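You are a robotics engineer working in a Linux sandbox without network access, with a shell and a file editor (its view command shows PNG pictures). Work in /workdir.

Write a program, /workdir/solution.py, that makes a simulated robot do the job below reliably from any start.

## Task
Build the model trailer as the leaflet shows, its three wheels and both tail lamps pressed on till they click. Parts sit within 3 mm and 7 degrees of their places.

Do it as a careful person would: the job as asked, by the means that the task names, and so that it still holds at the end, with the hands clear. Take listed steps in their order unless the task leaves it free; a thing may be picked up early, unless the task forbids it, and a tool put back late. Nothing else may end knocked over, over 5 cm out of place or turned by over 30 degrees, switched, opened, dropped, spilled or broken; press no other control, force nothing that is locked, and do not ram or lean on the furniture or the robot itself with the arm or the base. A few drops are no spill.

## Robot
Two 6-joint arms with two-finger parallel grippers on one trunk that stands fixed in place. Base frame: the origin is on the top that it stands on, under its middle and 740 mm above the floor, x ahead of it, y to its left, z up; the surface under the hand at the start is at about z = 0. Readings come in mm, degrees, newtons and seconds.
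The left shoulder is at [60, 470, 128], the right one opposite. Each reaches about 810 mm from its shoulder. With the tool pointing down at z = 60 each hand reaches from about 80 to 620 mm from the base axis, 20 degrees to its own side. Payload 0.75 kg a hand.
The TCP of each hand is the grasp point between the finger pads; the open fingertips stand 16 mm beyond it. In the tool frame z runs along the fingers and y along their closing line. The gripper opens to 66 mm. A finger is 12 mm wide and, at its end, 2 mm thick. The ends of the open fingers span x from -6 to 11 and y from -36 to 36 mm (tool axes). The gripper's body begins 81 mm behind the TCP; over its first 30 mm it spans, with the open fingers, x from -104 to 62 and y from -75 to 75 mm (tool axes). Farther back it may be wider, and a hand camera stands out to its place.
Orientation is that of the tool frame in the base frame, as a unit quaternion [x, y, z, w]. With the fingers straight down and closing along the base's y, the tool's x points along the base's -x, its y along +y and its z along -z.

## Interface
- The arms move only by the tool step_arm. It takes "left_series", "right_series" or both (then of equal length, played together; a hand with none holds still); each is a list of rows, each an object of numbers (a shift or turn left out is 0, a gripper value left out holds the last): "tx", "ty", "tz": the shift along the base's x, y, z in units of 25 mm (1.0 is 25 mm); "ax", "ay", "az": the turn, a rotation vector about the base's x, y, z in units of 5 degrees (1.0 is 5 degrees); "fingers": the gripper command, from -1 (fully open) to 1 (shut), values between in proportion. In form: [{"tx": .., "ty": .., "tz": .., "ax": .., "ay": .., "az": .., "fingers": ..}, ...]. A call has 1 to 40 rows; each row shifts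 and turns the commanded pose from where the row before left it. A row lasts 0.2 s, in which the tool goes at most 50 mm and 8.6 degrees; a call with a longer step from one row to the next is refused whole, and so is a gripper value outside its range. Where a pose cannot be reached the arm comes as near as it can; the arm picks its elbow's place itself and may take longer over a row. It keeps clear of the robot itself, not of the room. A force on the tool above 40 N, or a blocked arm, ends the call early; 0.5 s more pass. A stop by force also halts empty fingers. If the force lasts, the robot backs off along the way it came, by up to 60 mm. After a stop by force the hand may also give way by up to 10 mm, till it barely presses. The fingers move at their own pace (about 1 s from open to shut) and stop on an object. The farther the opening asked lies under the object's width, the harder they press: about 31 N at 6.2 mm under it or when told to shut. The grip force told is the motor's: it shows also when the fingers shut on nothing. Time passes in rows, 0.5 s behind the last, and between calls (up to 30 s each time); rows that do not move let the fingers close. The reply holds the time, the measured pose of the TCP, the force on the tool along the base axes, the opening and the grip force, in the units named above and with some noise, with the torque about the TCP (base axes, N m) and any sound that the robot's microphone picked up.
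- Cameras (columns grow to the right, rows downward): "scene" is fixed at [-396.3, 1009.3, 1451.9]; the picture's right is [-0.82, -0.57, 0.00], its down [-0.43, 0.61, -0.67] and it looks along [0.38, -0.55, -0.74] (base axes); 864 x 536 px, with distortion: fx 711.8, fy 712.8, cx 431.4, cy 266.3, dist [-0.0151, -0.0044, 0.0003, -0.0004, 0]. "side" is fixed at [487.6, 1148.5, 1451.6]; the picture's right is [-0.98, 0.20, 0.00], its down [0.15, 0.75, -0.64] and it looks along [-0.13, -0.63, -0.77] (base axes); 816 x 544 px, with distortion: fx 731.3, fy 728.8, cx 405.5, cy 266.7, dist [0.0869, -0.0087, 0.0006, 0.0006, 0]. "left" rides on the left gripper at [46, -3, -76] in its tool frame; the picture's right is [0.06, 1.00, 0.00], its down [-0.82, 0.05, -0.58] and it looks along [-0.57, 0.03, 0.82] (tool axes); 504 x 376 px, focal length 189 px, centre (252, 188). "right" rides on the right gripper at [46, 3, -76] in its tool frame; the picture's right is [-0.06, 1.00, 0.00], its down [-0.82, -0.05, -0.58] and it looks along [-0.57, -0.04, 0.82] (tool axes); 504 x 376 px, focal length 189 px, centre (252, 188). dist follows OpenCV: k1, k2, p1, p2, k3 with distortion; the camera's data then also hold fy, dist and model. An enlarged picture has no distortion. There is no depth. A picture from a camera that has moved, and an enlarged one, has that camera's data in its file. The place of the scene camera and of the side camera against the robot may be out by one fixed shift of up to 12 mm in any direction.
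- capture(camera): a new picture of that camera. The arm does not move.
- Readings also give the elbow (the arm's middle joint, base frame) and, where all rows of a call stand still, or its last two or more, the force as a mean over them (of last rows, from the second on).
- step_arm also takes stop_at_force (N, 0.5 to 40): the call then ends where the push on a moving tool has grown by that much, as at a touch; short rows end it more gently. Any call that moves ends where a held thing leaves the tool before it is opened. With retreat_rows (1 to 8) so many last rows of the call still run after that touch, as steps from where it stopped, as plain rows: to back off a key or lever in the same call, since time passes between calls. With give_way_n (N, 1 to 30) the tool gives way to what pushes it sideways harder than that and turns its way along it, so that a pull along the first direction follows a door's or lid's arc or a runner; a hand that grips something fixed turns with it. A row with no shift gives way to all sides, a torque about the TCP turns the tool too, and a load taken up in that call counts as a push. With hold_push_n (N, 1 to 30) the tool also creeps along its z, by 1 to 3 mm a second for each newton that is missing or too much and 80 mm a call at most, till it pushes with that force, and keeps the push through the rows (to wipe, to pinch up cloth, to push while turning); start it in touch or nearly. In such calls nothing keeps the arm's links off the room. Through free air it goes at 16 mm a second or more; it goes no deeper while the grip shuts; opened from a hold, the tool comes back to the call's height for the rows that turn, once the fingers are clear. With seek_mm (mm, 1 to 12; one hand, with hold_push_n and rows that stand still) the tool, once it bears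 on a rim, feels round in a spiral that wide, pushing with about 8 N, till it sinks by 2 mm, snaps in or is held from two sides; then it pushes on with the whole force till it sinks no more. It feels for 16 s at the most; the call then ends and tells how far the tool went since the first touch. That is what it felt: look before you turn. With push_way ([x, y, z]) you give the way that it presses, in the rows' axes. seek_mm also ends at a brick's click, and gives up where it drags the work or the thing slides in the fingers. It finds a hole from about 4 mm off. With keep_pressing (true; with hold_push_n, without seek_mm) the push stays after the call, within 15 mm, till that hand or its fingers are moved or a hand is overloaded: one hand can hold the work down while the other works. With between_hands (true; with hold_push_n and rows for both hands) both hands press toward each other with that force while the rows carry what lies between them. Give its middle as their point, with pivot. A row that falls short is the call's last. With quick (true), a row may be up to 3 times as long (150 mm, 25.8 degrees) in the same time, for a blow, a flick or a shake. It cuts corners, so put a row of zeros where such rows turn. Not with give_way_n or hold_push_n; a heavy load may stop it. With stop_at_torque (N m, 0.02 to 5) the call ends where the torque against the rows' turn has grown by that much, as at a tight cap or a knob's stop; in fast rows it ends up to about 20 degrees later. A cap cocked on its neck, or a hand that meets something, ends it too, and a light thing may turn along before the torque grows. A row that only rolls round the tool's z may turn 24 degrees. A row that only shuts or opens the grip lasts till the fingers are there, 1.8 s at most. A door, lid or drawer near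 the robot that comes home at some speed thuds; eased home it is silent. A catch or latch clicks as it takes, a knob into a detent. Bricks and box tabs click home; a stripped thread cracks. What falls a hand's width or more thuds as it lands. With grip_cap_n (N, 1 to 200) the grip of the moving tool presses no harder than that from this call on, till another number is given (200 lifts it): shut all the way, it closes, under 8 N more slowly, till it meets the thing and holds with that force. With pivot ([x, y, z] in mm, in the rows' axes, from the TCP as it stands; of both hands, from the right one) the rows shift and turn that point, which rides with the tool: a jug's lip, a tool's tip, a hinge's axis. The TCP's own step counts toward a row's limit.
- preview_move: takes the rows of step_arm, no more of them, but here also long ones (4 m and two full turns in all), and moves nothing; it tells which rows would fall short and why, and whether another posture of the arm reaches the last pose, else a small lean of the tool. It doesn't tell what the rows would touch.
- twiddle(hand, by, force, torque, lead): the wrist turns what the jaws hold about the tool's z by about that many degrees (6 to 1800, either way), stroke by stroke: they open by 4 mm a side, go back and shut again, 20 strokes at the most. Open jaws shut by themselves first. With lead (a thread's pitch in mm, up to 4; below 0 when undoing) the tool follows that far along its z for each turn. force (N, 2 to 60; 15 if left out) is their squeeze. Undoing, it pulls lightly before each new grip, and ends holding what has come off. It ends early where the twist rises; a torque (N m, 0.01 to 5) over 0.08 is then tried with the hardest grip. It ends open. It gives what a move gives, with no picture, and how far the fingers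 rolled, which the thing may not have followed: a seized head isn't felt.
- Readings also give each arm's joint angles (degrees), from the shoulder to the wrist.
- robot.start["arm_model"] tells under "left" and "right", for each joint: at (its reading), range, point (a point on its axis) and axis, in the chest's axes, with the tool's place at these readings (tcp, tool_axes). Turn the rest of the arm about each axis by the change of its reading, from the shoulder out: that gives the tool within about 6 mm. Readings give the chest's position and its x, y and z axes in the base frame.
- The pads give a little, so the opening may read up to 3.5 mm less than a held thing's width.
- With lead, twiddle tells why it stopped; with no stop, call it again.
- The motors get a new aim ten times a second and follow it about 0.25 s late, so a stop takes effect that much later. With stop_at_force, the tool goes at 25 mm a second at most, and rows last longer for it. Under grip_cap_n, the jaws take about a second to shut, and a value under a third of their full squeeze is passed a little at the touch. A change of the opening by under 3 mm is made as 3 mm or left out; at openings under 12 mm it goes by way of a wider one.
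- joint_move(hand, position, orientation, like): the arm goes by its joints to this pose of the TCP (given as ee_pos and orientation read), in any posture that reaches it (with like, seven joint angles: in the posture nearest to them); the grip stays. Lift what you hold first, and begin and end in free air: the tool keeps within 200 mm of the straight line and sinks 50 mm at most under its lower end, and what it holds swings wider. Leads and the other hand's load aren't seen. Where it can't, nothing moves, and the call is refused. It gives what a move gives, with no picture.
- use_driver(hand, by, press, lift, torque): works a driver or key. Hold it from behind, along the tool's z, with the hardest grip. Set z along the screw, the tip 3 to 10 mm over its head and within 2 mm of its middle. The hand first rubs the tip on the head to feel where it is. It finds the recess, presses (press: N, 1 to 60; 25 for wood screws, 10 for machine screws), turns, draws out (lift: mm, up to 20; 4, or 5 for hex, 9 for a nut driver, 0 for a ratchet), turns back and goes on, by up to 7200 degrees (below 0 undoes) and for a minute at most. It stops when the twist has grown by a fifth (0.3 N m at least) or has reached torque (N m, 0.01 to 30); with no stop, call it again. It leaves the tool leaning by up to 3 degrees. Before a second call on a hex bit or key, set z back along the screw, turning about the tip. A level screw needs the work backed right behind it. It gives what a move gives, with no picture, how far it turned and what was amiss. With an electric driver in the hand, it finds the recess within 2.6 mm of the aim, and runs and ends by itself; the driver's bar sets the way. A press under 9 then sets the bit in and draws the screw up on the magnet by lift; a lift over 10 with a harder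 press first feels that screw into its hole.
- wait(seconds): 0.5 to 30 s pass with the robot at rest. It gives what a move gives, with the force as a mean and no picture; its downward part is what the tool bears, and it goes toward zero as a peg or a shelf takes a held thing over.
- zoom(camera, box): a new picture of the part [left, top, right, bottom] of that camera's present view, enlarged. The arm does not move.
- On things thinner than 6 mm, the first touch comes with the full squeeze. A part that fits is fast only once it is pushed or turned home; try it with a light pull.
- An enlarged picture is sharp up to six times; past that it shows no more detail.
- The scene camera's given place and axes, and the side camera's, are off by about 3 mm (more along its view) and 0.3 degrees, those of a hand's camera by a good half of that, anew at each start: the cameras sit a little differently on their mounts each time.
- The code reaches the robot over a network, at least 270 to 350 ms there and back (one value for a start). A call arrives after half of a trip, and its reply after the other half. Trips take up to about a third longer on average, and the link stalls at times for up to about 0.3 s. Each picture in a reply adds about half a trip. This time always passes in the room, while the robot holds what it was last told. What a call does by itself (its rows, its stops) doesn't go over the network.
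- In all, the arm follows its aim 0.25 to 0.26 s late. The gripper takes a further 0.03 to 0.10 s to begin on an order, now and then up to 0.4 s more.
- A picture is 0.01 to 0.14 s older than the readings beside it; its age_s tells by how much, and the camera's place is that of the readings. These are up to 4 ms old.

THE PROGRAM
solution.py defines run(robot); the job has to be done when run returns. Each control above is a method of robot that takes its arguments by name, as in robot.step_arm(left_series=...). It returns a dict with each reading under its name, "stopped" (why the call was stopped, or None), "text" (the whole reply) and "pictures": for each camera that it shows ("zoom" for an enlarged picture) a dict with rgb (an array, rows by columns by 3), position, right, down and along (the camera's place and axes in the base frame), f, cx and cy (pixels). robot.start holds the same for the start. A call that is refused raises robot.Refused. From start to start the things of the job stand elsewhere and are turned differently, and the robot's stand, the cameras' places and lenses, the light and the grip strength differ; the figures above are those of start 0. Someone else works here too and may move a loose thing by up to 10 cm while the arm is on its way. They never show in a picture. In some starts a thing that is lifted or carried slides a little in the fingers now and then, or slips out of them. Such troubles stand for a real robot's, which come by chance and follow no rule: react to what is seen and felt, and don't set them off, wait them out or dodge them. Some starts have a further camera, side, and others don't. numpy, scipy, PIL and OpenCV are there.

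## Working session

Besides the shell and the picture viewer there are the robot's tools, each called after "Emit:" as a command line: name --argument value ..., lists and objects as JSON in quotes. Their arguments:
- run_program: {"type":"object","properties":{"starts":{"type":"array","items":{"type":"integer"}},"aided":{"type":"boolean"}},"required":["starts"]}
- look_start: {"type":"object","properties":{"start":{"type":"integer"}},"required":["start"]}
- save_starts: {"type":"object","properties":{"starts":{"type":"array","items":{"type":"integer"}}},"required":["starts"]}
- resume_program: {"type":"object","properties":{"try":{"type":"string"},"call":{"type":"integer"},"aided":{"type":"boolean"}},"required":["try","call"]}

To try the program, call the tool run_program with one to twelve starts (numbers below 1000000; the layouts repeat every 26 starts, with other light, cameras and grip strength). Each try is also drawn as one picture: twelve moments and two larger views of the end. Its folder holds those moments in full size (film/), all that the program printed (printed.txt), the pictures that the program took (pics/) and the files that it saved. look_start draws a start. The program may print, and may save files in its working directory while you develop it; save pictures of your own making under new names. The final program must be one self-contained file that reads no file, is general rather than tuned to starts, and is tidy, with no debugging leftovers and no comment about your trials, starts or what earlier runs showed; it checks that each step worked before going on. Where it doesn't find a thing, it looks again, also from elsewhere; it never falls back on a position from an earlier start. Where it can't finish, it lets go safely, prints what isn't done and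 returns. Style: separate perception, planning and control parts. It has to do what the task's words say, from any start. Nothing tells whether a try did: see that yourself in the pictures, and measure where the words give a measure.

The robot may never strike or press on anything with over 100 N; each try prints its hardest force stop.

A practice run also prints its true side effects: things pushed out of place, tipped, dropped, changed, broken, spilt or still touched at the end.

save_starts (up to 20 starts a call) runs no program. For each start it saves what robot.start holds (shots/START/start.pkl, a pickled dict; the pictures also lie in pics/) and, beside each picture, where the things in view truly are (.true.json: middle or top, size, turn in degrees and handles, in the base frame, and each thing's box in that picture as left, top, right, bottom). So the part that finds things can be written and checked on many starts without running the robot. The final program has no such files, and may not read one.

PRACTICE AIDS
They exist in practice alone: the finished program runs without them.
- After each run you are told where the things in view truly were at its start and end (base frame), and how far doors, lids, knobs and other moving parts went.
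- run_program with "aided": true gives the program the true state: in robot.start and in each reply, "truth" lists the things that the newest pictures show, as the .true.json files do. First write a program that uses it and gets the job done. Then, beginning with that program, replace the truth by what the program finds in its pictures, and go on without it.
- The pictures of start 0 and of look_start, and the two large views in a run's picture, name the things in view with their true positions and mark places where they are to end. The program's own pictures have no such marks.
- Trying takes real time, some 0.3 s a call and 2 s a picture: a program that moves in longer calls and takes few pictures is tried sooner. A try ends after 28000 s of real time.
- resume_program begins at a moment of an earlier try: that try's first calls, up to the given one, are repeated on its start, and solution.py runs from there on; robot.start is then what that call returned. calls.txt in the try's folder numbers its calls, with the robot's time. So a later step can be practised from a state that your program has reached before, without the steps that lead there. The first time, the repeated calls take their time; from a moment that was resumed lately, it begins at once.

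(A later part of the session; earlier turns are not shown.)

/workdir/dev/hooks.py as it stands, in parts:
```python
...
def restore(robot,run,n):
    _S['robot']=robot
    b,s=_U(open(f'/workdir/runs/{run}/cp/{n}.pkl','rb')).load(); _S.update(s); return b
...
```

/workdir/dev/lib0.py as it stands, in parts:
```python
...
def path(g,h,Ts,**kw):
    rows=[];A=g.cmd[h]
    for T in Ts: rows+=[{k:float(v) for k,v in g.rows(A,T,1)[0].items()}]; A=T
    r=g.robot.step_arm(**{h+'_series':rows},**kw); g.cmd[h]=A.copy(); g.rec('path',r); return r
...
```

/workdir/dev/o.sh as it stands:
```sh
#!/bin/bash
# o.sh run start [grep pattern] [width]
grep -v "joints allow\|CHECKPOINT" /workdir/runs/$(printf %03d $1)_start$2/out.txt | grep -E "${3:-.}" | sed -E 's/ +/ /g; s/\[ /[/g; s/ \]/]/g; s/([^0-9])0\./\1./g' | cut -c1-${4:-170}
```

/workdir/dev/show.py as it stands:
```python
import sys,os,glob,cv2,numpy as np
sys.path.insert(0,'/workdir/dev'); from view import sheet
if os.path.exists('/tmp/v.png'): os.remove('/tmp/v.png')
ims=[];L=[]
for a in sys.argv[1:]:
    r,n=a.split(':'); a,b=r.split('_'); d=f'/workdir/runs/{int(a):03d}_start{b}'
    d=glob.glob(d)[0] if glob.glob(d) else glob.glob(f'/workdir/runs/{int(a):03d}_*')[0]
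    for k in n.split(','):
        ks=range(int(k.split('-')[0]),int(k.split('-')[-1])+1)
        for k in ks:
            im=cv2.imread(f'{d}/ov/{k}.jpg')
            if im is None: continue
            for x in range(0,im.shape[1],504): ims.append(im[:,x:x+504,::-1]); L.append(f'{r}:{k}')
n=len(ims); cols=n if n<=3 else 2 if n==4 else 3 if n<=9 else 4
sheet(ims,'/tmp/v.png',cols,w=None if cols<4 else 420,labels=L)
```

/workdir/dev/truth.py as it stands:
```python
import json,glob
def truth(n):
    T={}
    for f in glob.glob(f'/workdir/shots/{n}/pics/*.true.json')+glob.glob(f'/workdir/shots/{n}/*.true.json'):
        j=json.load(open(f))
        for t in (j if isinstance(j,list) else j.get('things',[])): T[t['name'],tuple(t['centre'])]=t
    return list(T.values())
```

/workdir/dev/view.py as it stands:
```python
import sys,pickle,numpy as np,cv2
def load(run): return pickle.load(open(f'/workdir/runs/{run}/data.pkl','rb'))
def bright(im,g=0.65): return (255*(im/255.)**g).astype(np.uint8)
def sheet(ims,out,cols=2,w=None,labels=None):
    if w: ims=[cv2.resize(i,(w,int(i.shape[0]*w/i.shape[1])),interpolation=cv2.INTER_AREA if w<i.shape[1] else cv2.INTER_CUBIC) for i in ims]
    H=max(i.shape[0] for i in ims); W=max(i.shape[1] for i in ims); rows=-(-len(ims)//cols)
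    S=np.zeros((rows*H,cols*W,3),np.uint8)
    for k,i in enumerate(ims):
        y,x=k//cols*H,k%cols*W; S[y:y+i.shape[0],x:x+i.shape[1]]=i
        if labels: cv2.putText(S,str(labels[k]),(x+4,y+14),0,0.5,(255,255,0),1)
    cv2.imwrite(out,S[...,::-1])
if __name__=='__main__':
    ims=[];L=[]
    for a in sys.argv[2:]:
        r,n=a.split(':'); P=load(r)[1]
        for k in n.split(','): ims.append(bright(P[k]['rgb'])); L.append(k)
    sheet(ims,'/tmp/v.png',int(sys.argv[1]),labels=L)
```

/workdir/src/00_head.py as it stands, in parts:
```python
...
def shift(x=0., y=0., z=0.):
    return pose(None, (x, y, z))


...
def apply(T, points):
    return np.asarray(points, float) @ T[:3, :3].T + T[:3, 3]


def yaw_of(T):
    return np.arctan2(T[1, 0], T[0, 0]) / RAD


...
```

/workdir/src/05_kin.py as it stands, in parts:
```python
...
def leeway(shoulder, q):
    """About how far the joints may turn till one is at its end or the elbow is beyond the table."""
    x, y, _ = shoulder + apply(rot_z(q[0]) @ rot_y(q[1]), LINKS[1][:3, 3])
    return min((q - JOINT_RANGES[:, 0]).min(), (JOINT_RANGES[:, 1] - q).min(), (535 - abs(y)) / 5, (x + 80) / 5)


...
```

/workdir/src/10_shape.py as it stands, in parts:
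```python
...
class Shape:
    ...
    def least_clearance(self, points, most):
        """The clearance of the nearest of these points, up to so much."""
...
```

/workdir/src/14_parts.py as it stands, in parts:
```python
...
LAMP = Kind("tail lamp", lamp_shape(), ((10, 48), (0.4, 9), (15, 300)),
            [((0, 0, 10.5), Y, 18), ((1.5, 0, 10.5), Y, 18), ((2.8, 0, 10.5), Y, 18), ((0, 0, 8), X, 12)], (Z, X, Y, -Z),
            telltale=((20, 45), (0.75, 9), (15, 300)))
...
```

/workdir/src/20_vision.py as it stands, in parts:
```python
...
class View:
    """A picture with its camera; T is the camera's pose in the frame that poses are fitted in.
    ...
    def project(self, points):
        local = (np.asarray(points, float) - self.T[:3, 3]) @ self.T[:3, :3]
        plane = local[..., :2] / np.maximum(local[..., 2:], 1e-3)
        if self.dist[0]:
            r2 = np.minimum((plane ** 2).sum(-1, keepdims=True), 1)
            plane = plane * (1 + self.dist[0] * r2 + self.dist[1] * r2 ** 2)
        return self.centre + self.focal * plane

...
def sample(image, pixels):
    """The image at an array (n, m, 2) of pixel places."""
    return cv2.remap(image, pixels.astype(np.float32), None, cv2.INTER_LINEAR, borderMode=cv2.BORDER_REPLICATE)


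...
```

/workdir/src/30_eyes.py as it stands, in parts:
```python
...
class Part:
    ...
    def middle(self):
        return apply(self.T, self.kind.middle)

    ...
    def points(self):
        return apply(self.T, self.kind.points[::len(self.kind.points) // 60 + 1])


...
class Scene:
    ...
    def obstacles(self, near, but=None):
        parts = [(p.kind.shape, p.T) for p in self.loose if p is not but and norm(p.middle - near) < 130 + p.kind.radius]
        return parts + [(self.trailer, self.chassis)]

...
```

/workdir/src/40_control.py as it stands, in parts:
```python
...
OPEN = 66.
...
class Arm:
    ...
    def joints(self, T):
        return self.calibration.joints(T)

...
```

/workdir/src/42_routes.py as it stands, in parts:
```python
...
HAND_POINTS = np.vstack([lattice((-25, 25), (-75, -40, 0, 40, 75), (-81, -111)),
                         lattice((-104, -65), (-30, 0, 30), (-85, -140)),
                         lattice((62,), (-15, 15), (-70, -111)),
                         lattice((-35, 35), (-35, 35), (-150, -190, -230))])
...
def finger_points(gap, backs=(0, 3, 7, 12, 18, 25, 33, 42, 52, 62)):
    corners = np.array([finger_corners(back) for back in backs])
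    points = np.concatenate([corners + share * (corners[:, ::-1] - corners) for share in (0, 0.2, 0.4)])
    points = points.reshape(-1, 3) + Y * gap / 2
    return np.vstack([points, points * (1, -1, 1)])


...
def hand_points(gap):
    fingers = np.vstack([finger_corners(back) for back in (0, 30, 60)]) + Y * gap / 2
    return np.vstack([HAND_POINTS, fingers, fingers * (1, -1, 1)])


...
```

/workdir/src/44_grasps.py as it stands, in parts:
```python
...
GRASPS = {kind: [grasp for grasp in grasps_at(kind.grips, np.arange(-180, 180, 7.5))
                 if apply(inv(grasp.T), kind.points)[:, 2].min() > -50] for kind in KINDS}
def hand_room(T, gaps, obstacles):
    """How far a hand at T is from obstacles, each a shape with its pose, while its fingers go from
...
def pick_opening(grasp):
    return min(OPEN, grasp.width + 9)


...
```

View /tmp/v.png

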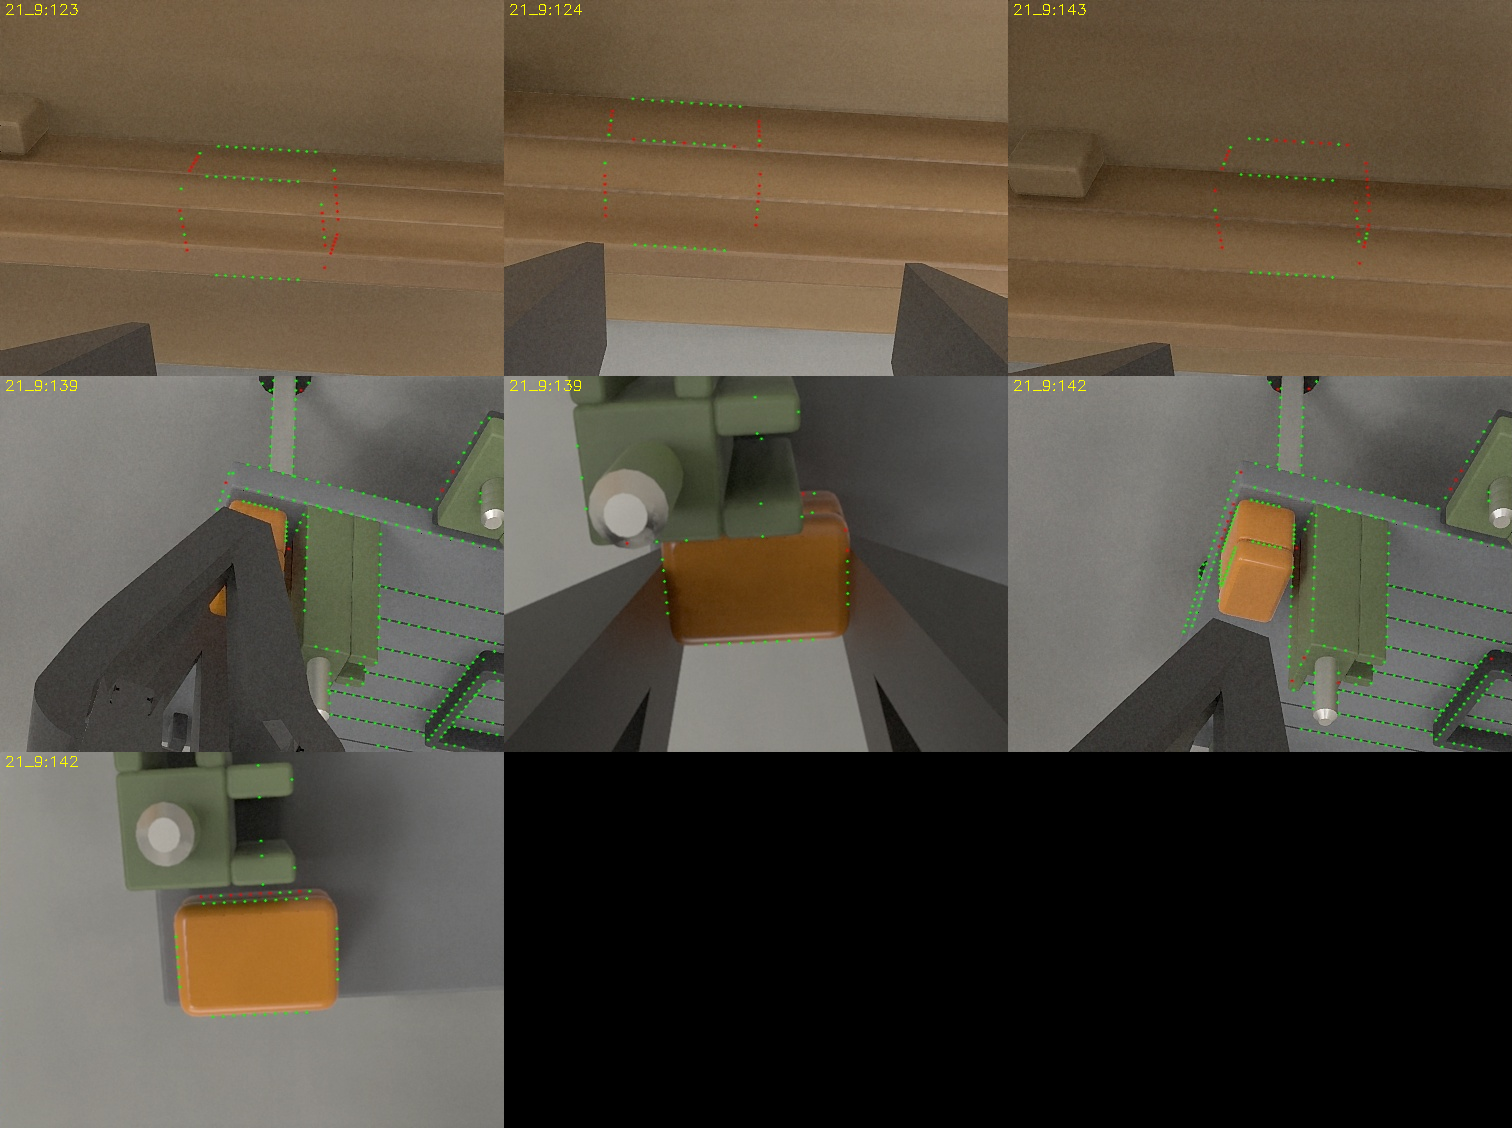

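```bash
cd /workdir; sed -n '438,446p' runs/021_start9/calls.txt | cut -c1-150; cat > /tmp/t2.py <<'EOF'
exec(open('/workdir/dev/dv.py').read())
def why(s,c,arm,top=14):
    R=[]
    for g in GRASPS[c.kind]:
      for S in c.kind.symmetries[:2]:
        T=c.T@S@g.T
        if T[2,2]<-0.5:
            gaps=(g.width,pick_opening(g)); poses=[T,T@shift(z=-40),shift(z=30)@T]; floor=min(c.points[:,2].min(),6)
            v=[4*(apply(T,finger_points(gaps[1]))[:,2].min()-floor),apply(T,HAND_POINTS)[:,2].min()-15-floor,min(leeway(arm.shoulder,arm.joints(U)) for U in poses)/2,arm.rig.room.least_clearance(np.vstack([apply(U,hand_points(OPEN)) for U in poses]),25)/2-3,hand_room(T,gaps,s.obstacles(c.middle,c))]
            R.append((min(v),f'{g.point} {g.width} z{T[:3,2]} x{T[:3,0]} {np.round(v,1)} q{arm.joints(T).round()}'))
    for r in sorted(R,key=lambda r:-r[0])[:top]: print(r[1])
if __name__=='__main__':
    s=restore(None,'021_start9',sorted(int(os.path.basename(f)[:-4]) for f in glob.glob('/workdir/runs/021_start9/cp/*'))[3])
    print([(p.kind.name,p.middle.round()) for p in s.loose if p.middle[1]<0])
    c=[p for p in s.loose if p.kind is LAMP][0]; print(yaw_of(c.T)); why(s,c,s.rig.right,10)
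EOF
python /tmp/t2.py; python - <<'EOF'
exec(open('/workdir/dev/dv.py').read())
ims=[]
for n in (9,13,8,2):
    st=pickle.load(open(f'/workdir/shots/{n}/start.pkl','rb')); v=View(st['pictures']['scene']); im=bright(v.rgb).copy()
    for y,c in((-600,(255,0,0)),(-650,(0,255,0)),(-700,(0,0,255)),(600,(255,0,0)),(650,(0,255,0))):
        p=v.project(np.array([(x,y,0) for x in range(0,700,25)]))
        for q in p: cv2.circle(im,(int(q[0]),int(q[1])),1,c,-1)
    ims.append(im)
sheet(ims,'/tmp/v.png',2,labels=['9','13','8','2'])
EOF
```

```text
438 763.1 s zoom
439 763.7 s zoom
440 765.8 s step_arm
441 766.2 s zoom
442 766.8 s zoom
443 767.5 s zoom
444 768.1 s zoom
445 770.3 s step_arm
446 770.7 s zoom
[('jerry can', array([ 187., -309.,   20.])), ('jerry can', array([ 217., -267.,   20.])), ('gas bottle', array([ 186., -382.,   25.])), ('tent case', array([ 358., -449.,   18.])), ('tool chest', array([ 357., -328.,   19.])), ('roof rack', array([ 467., -398.,   22.])), ('tail lamp', array([ 197., -529.,   13.]))]
165.86135831935735
[ 2.8  0.  10.5] 18 z[ 0.13 -0.03 -0.99] x[-0.96  0.24 -0.13] [18.7 68.1 -1.2 -5.5 10. ] q[-27. -32. 161.   6.  43. -12.]
[ 1.5  0.  10.5] 18 z[ 0.13 -0.03 -0.99] x[-0.96  0.24 -0.13] [18.7 68.1 -1.1 -5.6 10. ] q[-26. -31. 161.   6.  42. -11.]
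[ 0.   0.  10.5] 18 z[ 0.13 -0.03 -0.99] x[-0.96  0.24 -0.13] [18.7 68.1 -1.  -5.8 10. ] q[-26. -31. 161.   6.  42. -11.]
[ 0.   0.  10.5] 18 z[ 0.13 -0.03 -0.99] x[-0.96  0.24 -0.13] [18.7 68.1 -1.  -5.8 10. ] q[-26. -31. 161.   6.  42. -11.]
[ 1.5  0.  10.5] 18 z[ 0.13 -0.03 -0.99] x[-0.96  0.24 -0.13] [18.7 68.1 -0.9 -6.  10. ] q[-26. -31. 161.   6.  42. -11.]
[ 2.8  0.  10.5] 18 z[ 0.13 -0.03 -0.99] x[-0.96  0.24 -0.13] [18.7 68.1 -0.8 -6.2 10. ] q[-26. -30. 161.   6.  42. -11.]
[ 2.8  0.  10.5] 18 z[ 0. -0. -1.] x[-0.97  0.24 -0.  ] [21.2 76.5  1.1 -7.  10. ] q[-24. -25. 157.   4.  47.  -8.]
[ 1.5  0.  10.5] 18 z[ 0. -0. -1.] x[-0.97  0.24 -0.  ] [21.2 76.5  1.2 -7.1 10. ] q[-24. -25. 157.   4.  47.  -8.]
[ 0.   0.  10.5] 18 z[ 0. -0. -1.] x[-0.97  0.24 -0.  ] [21.2 76.5  1.3 -7.3 10. ] q[-24. -24. 156.   4.  47.  -8.]
[ 0.   0.  10.5] 18 z[ 0. -0. -1.] x[-0.97  0.24 -0.  ] [21.2 76.5  1.3 -7.3 10. ] q[-24. -24. 156.   4.  47.  -8.]
```

View /tmp/v.png

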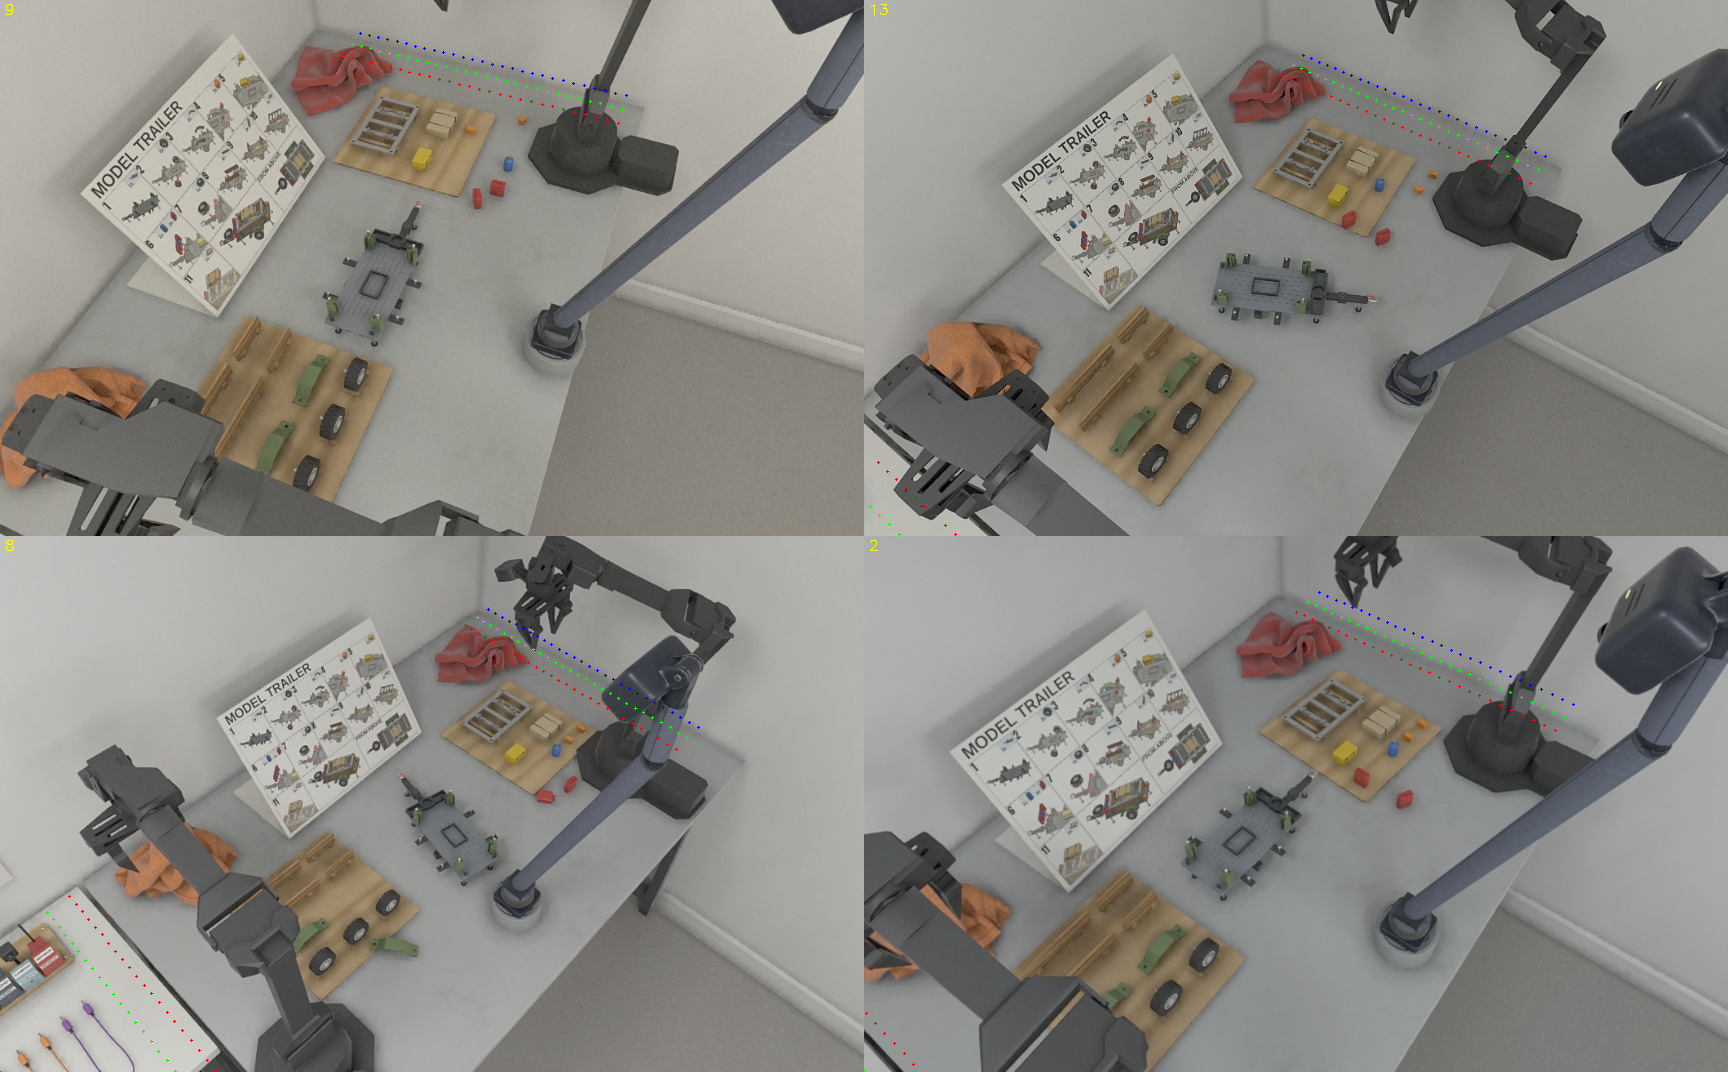

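```bash
cd /workdir; python - <<'EOF'
exec(open('/workdir/dev/dv.py').read())
ims=[];L=[]
for n in (9,2,3,12,14,15):
    st=pickle.load(open(f'/workdir/shots/{n}/start.pkl','rb')); v=View(st['pictures']['scene'])
    xs,ys=np.arange(-200,800,2.),np.arange(-900,-300,2.)
    cells=np.stack(np.broadcast_arrays(xs[None,:],ys[:,None],0.),-1)
    im=bright(sample(v.rgb,v.project(cells))).copy()
    for y,c in((-550,(255,255,0)),(-600,(255,0,0)),(-650,(0,255,0)),(-700,(0,0,255))): im[int((y+900)/2),::6]=c
    ims.append(im);L.append(str(n))
sheet(ims,'/tmp/v.png',3,labels=L)
from truth import truth
for n in range(20):
    t=truth(n); print(n,[np.round(x['centre'][:2]).tolist() for x in t if 'tent' in x['name']],end='; ')
EOF
```

```text
0 [[306.0, -382.0]]; 1 [[295.0, -383.0]]; 2 [[286.0, -386.0]]; 3 [[329.0, -434.0]]; 4 [[285.0, -380.0]]; 5 [[289.0, -375.0]]; 6 [[285.0, -380.0]]; 7 [[285.0, -380.0]]; 8 [[256.0, -431.0]]; 9 [[362.0, -445.0]]; 10 [[290.0, -382.0]]; 11 [[336.0, -432.0]]; 12 [[357.0, -425.0]]; 13 [[340.0, -427.0]]; 14 [[245.0, -377.0]]; 15 [[243.0, -382.0]]; 16 [[285.0, -380.0]]; 17 [[335.0, -380.0]]; 18 [[295.0, -372.0]]; 19 [[295.0, -382.0]]; 
```

View /tmp/v.png

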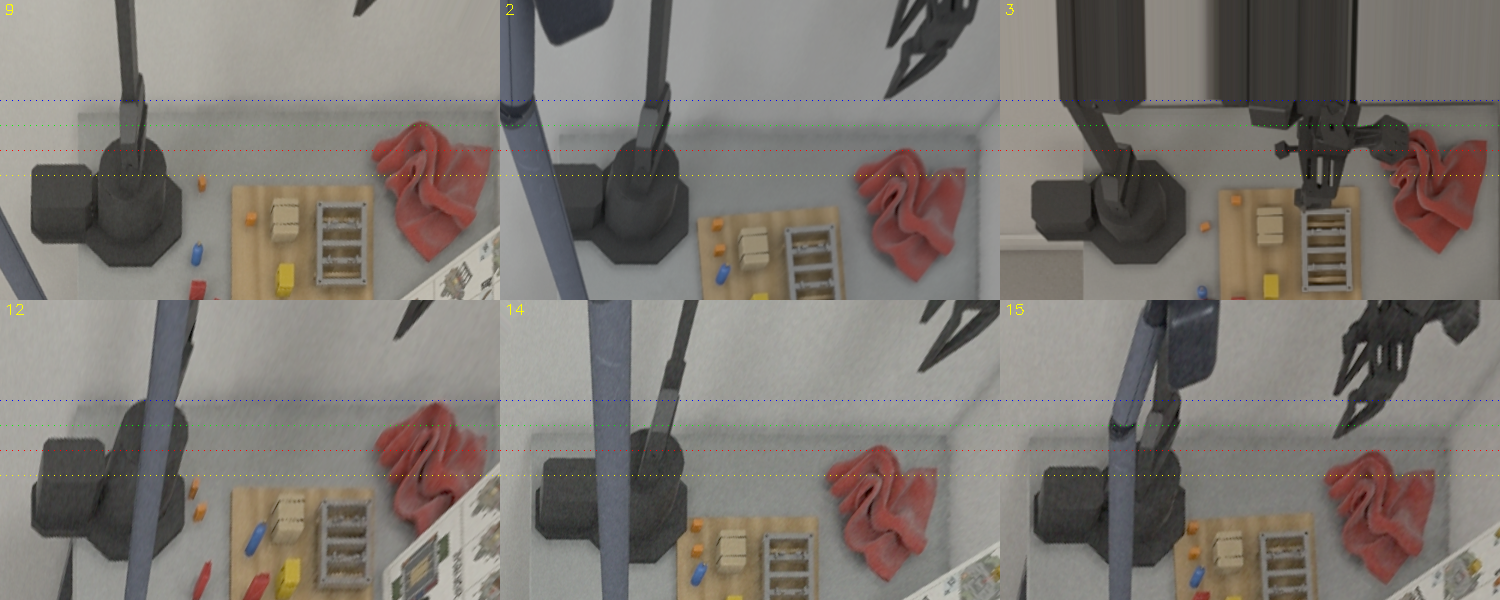

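```bash
cd /workdir; dev/o.sh 21 13 . 200 | awk -F'[# ]' '$2>=471 && $2<=740' | grep -v "nofind\|survey\|align" | sed -E 's/\[[.0-9]+ [.0-9]+\] moved.*\[ov/[ov/' | cut -c1-140
```

```text
#471 781s inspect left tail lamp .91 off [.06 .03 -.35 .12 -.04 .1] .92 [.08 .14 -.35 .76 -.2 .14] [.95 .89] [ov126]
#471 781s === plan tail lamp None right 36.63 12 [. -.38 -.92] [61. 21. 108. 17. 65. 49.]
#474 812s refit tail lamp .99 [.03 1.46 1.47 9.22 -.22 -.39] bottom .52 [ov127]
#477 815s refit tail lamp .99 [-.32 -.06 -1.21 -2.15 1.67 .51] bottom -.63 [ov128]
#480 822s gripped 11.30 12 miss [.5 .43 -1.15] [.49 .53 -.95] moved [-. -3.01 -.8]
#486 839s === plan tail lamp right tail lamp left 37.29 18 [-.26 . -.97] [-86. 25. 87. 17. 66. -88.]
#489 849s refit tail lamp .95 [1.4 -2.31 .25 -. .01 -.54] bottom .25 [ov129]
#492 853s refit tail lamp .99 [-.17 .3 .75 -.02 -.01 -.1] bottom 1.00 [ov130]
#495 860s gripped 17.20 18 miss [-1.6 .83 -1.63] [-.38 -.55 .88] moved [-.21 .3 -.21]
#500 872s track right .89 588 [.21 .19 .76 -.06 -.02 .02] [ov131]
#504 872s gauge .87 off [-6.01 -2.13 47.15 -.52 .81 -.14] inhand [-3.71 .04 .87 -.12 -.87 .4] [ov132]
#509 879s gauge .73 off [-5.17 -1.64 15.8 -.14 46. .31] inhand [-6.98 .17 -5.63 .13 -45.93 -.29] [ov133]
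#514 884s gauge .89 off [-1.74 -.18 13.94 .35 46.35 .57] inhand [-.13 -.12 -.46 .27 -1.38 -.3] [ov134]
#519 887s gauge .89 off [.73 -.21 10.85 .36 45.22 .11] inhand [.08 -.02 .07 .26 .41 -.22] [ov135]
#524 896s gauge .92 off [.53 .17 5.4 .24 45.22 -.33] inhand [.01 -.03 -.04 .24 -.14 -.15] [ov136]
#524 896s ENTER right tail lamp 0 sunk 2.60 [.07 -.02 .04]
#530 901s gauge .91 off [.52 1.91 10.91 1.33 44.75 -.12] inhand [-.05 -. .29 .13 .53 .01] [ov137]
#535 904s gauge .91 off [.45 .37 11.33 1.15 45.11 -.16] inhand [.01 -.02 -.14 .19 -.34 -.03] [ov138]
#540 913s gauge .94 off [.12 .04 5.39 .62 45.92 -.09] inhand [-.1 -.08 -.11 .16 -.73 -.09] [ov139]
#540 913s ENTER right tail lamp 1 sunk 2.61 [. .12 -.1]
#546 918s gauge .93 off [.75 -.18 5.77 .37 44.78 -.25] inhand [.12 -.07 .19 .16 .92 -.11] [ov140]
#551 921s gauge .93 off [.12 .79 10.13 1.14 45.31 -.43] inhand [-.08 .02 -.04 .08 -.32 .07] [ov141]
#556 925s gauge .93 off [.7 .53 10.39 1.22 45.3 -.84] inhand [-.04 -.03 . .05 -.13 .05] [ov142]
#561 929s gauge .91 off [.71 -1.05 10.98 .98 45.06 -.87] inhand [.13 .02 -.1 .13 .19 .04] [ov143]
#566 937s gauge .95 off [-.41 .35 5.32 1.27 46.05 -1.06] inhand [-.13 .01 -.18 .02 -.79 .09] [ov144]
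#566 937s ENTER right tail lamp 2 sunk 2.68 [-.15 -.16 .06]
#572 942s gauge .96 off [-.15 .13 7.25 1.27 45.15 -1.23] inhand [.03 -.05 .29 .03 .79 .03] [ov145]
#577 951s gauge .94 off [.64 .21 5.43 1.03 46.1 -.75] inhand [-.05 -.07 -.41 .03 -1.04 -.02] [ov146]
#577 951s ENTER right tail lamp 3 sunk 2.57 [.15 .29 -.02]
#579 956s TROUBLE the right tail lamp would not go in
#587 974s track right .92 665 [.07 .26 .29 -.02 .01 -.14] [ov147]
#592 988s track right .91 595 [.42 .17 .49 -.04 -.05 -.09] [ov148]
#596 988s gauge .94 off [1.16 -1.3 46.47 -.22 .66 -.21] inhand [-.48 -.07 .22 .01 -1.1 .05] [ov149]
#601 994s gauge .95 off [2.27 .28 15.74 1.19 -1.43 -.18] inhand [-.15 .1 .55 -.03 .88 .11] [ov150]
#606 998s gauge .93 off [1.64 .46 15.69 1.13 1.65 -.06] inhand [-.37 -.06 -.31 .02 -2.57 -.04] [ov151]
#611 1002s gauge .79 off [1.75 .8 15.33 2.05 .42 .14] inhand [.4 .16 -.25 -. 1.55 .04] [ov152]
#616 1005s gauge .94 off [1.99 .68 15.42 1.75 -.39 .76] inhand [.19 -.03 .14 .04 1.02 -.08] [ov153]
#621 1014s gauge .82 off [2.06 1.74 13.77 3.13 .97 -.84] inhand [.13 -.01 -.69 -.08 -1.09 .09] [ov154]
#621 1014s ENTER right tail lamp 0 sunk -5.77 [-.18 -.09 .73]
#627 1019s gauge .86 off [2.16 1.27 13.97 2.68 1.21 -.57] inhand [-.3 -.14 .61 .08 .28 -.11] [ov155]
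#632 1022s gauge .96 off [2.16 .94 13.85 1.94 1.9 .02] inhand [-.05 .22 .03 -.08 -.1 .17] [ov156]
#637 1026s gauge .94 off [2.19 .82 14.27 1.22 1.93 .31] inhand [.21 -.05 -.31 -.07 .23 .09] [ov157]
#642 1029s gauge .94 off [2.26 1.06 12.82 1.53 2.39 .43] inhand [-.6 -.01 1.08 -.02 -.22 .05] [ov158]
#647 1038s gauge .78 off [1.78 1.23 13.1 2.38 2.93 -.9] inhand [.54 .07 -1.07 .01 -.05 .01] [ov159]
#647 1038s ENTER right tail lamp 1 sunk -5.10 [-.15 .74 .92]
#653 1043s gauge .96 off [1.96 .6 13.38 1.67 2.47 -1.22] inhand [-.1 -.02 .64 . .93 -.01] [ov160]
#658 1046s gauge .94 off [1.3 .7 13.23 1.05 6.78 .12] inhand [-.58 .04 -.42 -.03 -3.67 -.01] [ov161]
#663 1050s gauge .97 off [1.97 .49 13.27 .6 3.38 -.03] inhand [.53 .03 .49 -.04 3.58 .05] [ov162]
#668 1053s gauge .93 off [1.71 .84 13.4 .63 4.21 .1] inhand [.03 -.26 -.43 -.01 -.69 -.04] [ov163]
#673 1062s gauge .78 off [.65 1.76 -.15 -1.13 11.1 -.54] inhand [2.16 -.35 -1.04 -.19 -6.59 .3] [ov164]
#673 1062s ENTER right tail lamp 2 sunk 8.15 [1.55 1.7 .11]
#675 1068s push 10 [-4.4 4.5 11.2] 17.20
#679 1068s gauge .82 off [4.45 1.99 11.26 .34 -4.61 -1.51] inhand [4. -.32 -5.7 -.18 5.79 .28] [ov165]
#680 1072s push 18 [1.2 -5.9 17.9] 17.00
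#684 1072s gauge .81 off [6.02 1.54 4.52 .66 6.49 -.13] inhand [1.48 .69 .36 .17 -6.84 -.38] [ov166]
#685 1076s push 26 [-11.5 14. 27.7] 17.00
#689 1076s gauge .75 off [8.01 2. 7.36 .83 -2.23 -.72] inhand [.94 -.02 1.06 .17 5.78 -.39] [ov167]
#690 1080s push 33 [-.5 -2.3 33.1] 17.00
#694 1080s gauge .84 off [1.78 1.51 6.48 .32 32.42 -.32] inhand [-2.83 .19 -5.78 .03 -33.22 -.85] [ov168]
#703 1092s inspect right tail lamp .01 off [.01 -. 6.21 . . .] .02 [-2.73 -.17 6.44 -.09 32.14 -.44] [.86 .92] [ov169]
#703 1092s TROUBLE the right tail lamp is not in its place
#714 1117s track left .91 625 [.04 .07 .13 -.11 -.03 .04] [ov170]
#715 1121s bring left 51 [. . -1.] 3 [245. 22. 10.] 180.00
#718 1127s track left .89 617 [-.11 .09 .21 -.13 .04 -.04] [ov171]
#722 1135s gripped chassis 50.60 [-2.21 -.05 -.52 .21 -.03 -.23]
#724 1138s carried 50.60 [-4.4 12.4 -4.9]
#729 1147s track left .90 606 [-.11 2.25 .1 -.04 .01 -.3] [ov172]
#732 1150s found tail lamp .88 [118.14 -26.78 14.96] [. 1. -.] [ov173]
#732 1150s TROUBLE no grasp takes the right tail lamp to its place
#739 1184s track left .90 624 [.02 .05 .08 -.16 .02 .04] [ov175]
#740 1188s TROUBLE no grasp takes the right tail lamp to its place
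```

```bash
cd /workdir; python dev/show.py 21_13:132,133,150,153,164,173
```

```text
(no output)
```

View /tmp/v.png

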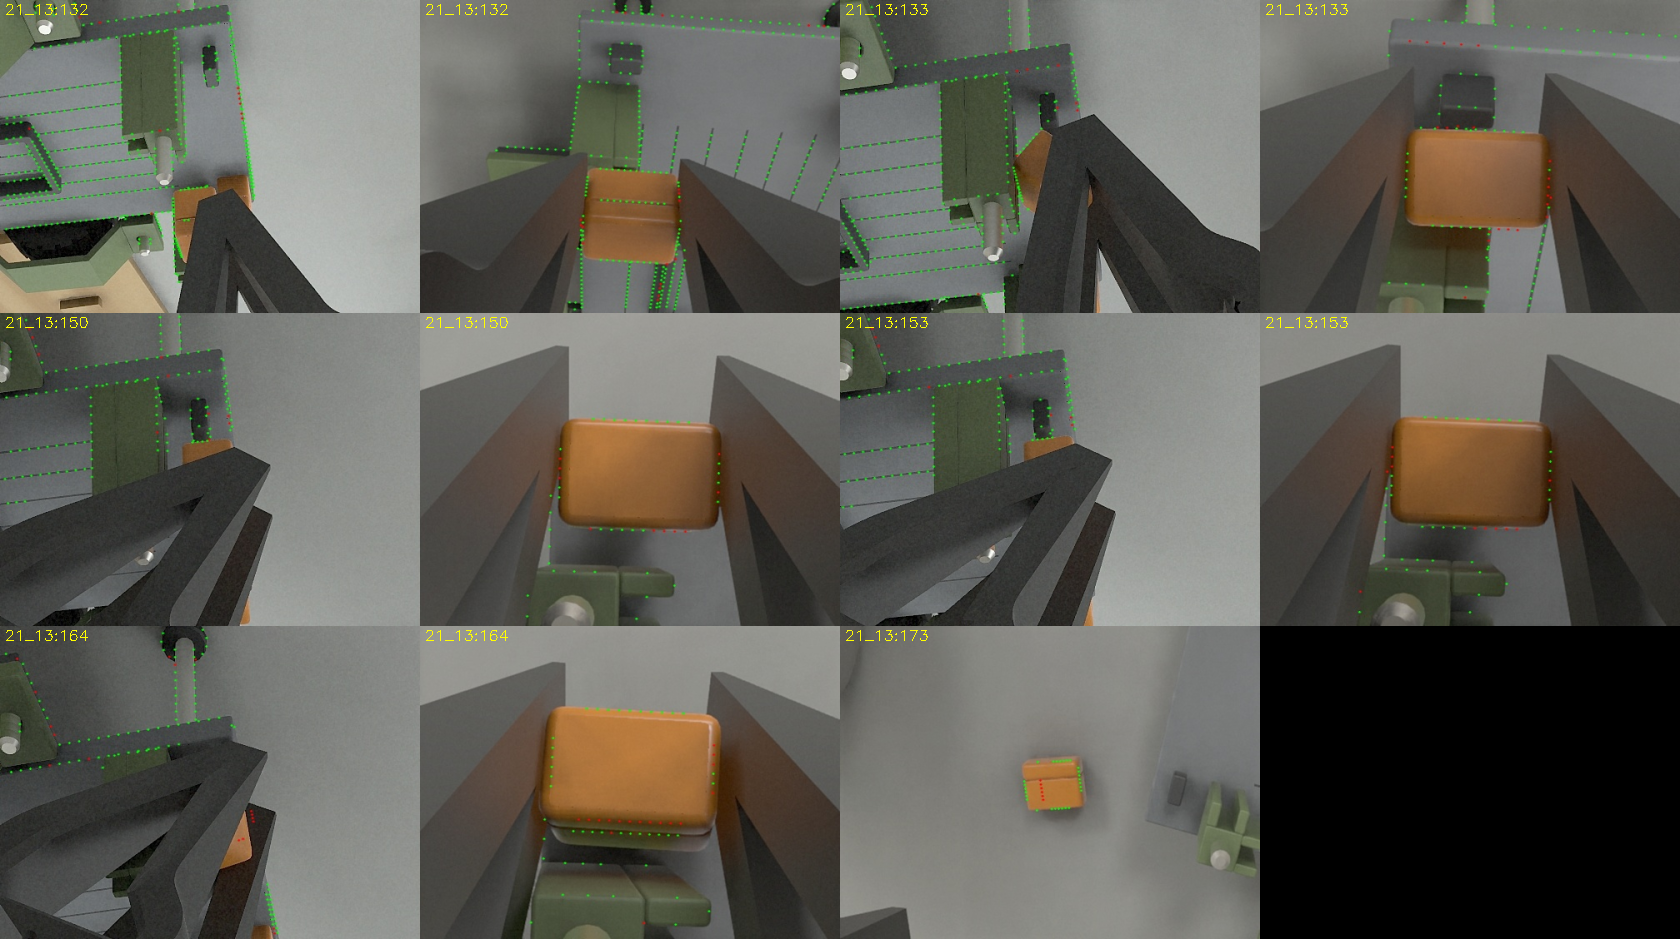

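```bash
cd /workdir; f(){ dev/o.sh 21 $1 . 200 | awk -F'[# ]' -v a=$2 -v b=$3 '$2>=a && $2<=b' | grep -v "nofind\|survey\|align" | sed -E 's/\[[.0-9]+ [.0-9]+\] moved.*\[ov/[ov/' | cut -c1-140; }; declare -f f > dev/f.sh; sed -i 's/dev\/o.sh 21/dev\/o.sh $R/' dev/f.sh; f 1 1100 1222; echo; f 8 832 945 | grep -v gauge
```

```text
#1100 1658s gauge .69 off [4.46 .3 1.81 .02 -6.99 -1.06] inhand [-3.65 .31 2.02 -.22 -6.53 .25] [ov243]
#1101 1663s push 5 [-5.6 24.8 6.8] 3.00
#1105 1663s gauge .74 off [-1.42 -.18 5.78 -.17 3.94 .77] inhand [3.68 -.3 -3.16 -.02 4.95 .58] [ov244]
#1114 1674s inspect rear end board .88 off [.09 .21 .02 .03 .1 -.09] .87 [.03 .24 -.01 .07 .31 -.07] [.9 .9] [ov245]
#1114 1674s DONE front end board True wall 2571 cpu 254 pics 666
#1114 1674s === plan roof rack roof rack right 39.42 10 [. . -1.] [70. 38. 58. -1. 82. -18.]
#1117 1686s refit roof rack .89 [-.37 -.27 .1 .06 .04 -.07] bottom 14.79 [ov246]
#1120 1690s refit roof rack .88 [.16 -.14 -.01 -.03 .03 .03] bottom 14.80 [ov247]
#1123 1697s gripped 8.90 10 miss [.9 .36 .68] [-1.02 -.6 .76] moved [.5 .19 -.01]
#1126 1704s REFUSED joint_move was refused: it found no way there; nothing moved
#1127 1704s track left .87 299 [-.17 -.62 -.38 .06 -.06 .06] [ov248]
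#1131 1704s gauge .91 off [1.5 .5 29.37 -.23 .22 -.52] inhand [-.23 -.3 -.58 -.1 .04 .19] [ov249]
#1136 1710s gauge .87 off [.47 .91 16.55 -.29 -.17 -.1] inhand [-.11 -.02 .27 -.12 -. .11] [ov250]
#1141 1714s gauge .90 off [.02 .38 15.62 -.08 -.1 -.13] inhand [-.06 .22 .23 .18 .22 .05] [ov251]
#1146 1723s gauge .89 off [-.84 -.46 10.64 .03 -.33 -.35] inhand [-.01 -.01 -.05 .01 .15 .13] [ov252]
#1146 1723s ENTER roof rack 0 sunk 1.36 [.22 .03 .02]
#1152 1728s gauge .88 off [-.77 1.22 11.42 .73 -.22 -.2] inhand [-.02 .13 .41 .08 .37 -.1] [ov253]
#1157 1731s gauge .95 off [-1.08 -.92 12.48 -.3 -.23 .04] inhand [.15 .03 -.28 .01 -.33 -.08] [ov254]
#1162 1735s gauge .89 off [-.72 -.58 12.53 -.22 -.32 -.1] inhand [-.25 -.11 .06 -.06 .08 .16] [ov255]
#1167 1739s gauge .87 off [.3 1.76 13.32 .41 -.65 -.21] inhand [-.07 -.1 -.01 -.12 .07 .06] [ov256]
#1172 1747s gauge .89 off [-.63 -.94 10.75 .21 -.28 -.14] inhand [.33 .04 -.26 .6 .26 .13] [ov257]
#1172 1747s ENTER roof rack 1 sunk 1.25 [.2 .27 -.07]
#1178 1752s gauge .88 off [-.58 -1.24 11.58 .06 -.2 -.17] inhand [-.17 -.02 .23 -.05 .2 .07] [ov258]
#1183 1756s gauge .87 off [-.16 -.62 12.63 .14 -.28 -.19] inhand [-.19 .02 .09 -.05 .02 .03] [ov259]
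#1188 1760s gauge .91 off [.76 1.45 15.31 .76 -.38 .47] inhand [.27 .01 .04 -.12 .04 -.2] [ov260]
#1193 1764s gauge .90 off [.21 -.84 16.2 -.03 -.35 .19] inhand [-.1 -.04 -.07 -.06 -.27 .03] [ov261]
#1198 1772s gauge .88 off [-.37 -.33 9.04 .17 -.47 -.14] inhand [.13 -.06 -.34 .07 -.17 -.25] [ov262]
#1198 1772s ENTER roof rack 2 sunk 2.96 [.1 .22 .05]
#1204 1778s gauge .89 off [-.14 .41 9.25 .8 -.57 -.25] inhand [-.1 .03 .2 -.12 .2 .02] [ov263]
#1209 1782s gauge .90 off [-.27 .35 10.7 .65 -.52 -.23] inhand [.02 .06 .17 .02 .11 -.02] [ov264]
#1214 1785s gauge .91 off [-.19 .51 12.12 .61 -.47 .2] inhand [.1 .08 -.04 .01 -.11 -.07] [ov265]
#1219 1794s gauge .89 off [-.52 -.45 10.5 .24 -.44 -.14] inhand [-. -.11 -.21 .04 -.14 .21] [ov266]
#1219 1794s ENTER roof rack 3 sunk 1.50 [.04 .34 .03]
#1221 1799s TROUBLE the roof rack would not go in

#832 1360s inspect spare wheel 1.09 off [-.06 . .27 .14 -.13 -.] 1.10 [-.04 .01 .27 .18 -.15 .] [.82 .84] [ov185]
#832 1360s DONE spare wheel True wall 2110 cpu 230 pics 468
#832 1360s === plan long board left side board left 38.27 4 [. . -1.] [-64. 22. 88. -2. 69. -64.]
#835 1370s refit long board .85 [1.74 16.53 7.51 .01 .07 -.15] bottom 13.86 [ov186]
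#835 1370s TROUBLE the long board lies otherwise than it seemed
#846 1392s track left .90 485 [-.38 .01 .2 .05 -.01 .04] [ov187]
#847 1396s === plan long board left side board left 38.25 4 [. . -1.] [-64. 22. 88. -2. 69. -64.]
#850 1404s refit long board .79 [.25 -.05 .06 -. -.02 .01] bottom 13.92 [ov188]
#853 1408s refit long board .85 [-1.6 -5.93 -7.05 . -.12 -.02] bottom 6.87 [ov189]
#856 1415s gripped 2.60 4 miss [-.82 -.65 .95] [.3 -.47 .36] moved [.3 .09 .3]
#860 1424s track right .88 477 [-.36 -.06 -.03 .02 .07 -.07] [ov190]
#889 1449s ENTER left side board 0 sunk 3.64 [.28 .38 .06]
#891 1456s push 2 [3. -1.7 19.2] 2.60
#896 1461s push 5 [-1.2 5.8 17.2] 2.60
#909 1472s inspect left side board .56 off [.17 .1 16.63 .08 -.41 .24] .92 [-4.87 .44 16.31 .74 13.72 .09] [.92 .93] [ov199]
#909 1472s === plan long board left side board left 38.02 4 [.13 . -.99] [-61. 24. 85. -8. 74. -59.]
#912 1480s refit long board .85 [-10.51 .18 6.24 -3.73 -13.02 2.2] bottom 38.35 [ov200]
#912 1480s TROUBLE the long board lies otherwise than it seemed
#919 1493s track left .79 487 [.12 -.26 -.17 .11 -.07 .02] [ov201]
#920 1497s === plan long board left side board left 37.47 4 [.13 . -.99] [-61. 24. 85. -8. 74. -59.]
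#922 1502s refit long board .85 [-13.84 .96 .47 -1.23 -4.3 1.18] bottom 34.35 [ov202]
#925 1506s refit long board .98 [21.24 -.82 -5.49 5.26 17.76 -3.29] bottom 48.54 [ov203]
#925 1506s TROUBLE the long board lies otherwise than it seemed
#932 1519s track left .78 484 [-.22 -.09 .12 .08 -.01 -.03] [ov204]
#933 1523s === plan long board left side board left 38.02 4 [.13 . -.99] [-61. 24. 85. -8. 74. -59.]
#935 1527s refit long board .93 [-3.59 1.29 5.28 -.58 .03 -.15] bottom 53.85 [ov205]
#938 1531s refit long board .98 [8.88 -1.63 -6.37 .78 -.3 .23] bottom 47.14 [ov206]
#941 1538s gripped 2.60 4 miss [-1.06 -.4 .33] [-.27 -1.03 .71] moved [-.11 -.6 .08]
```

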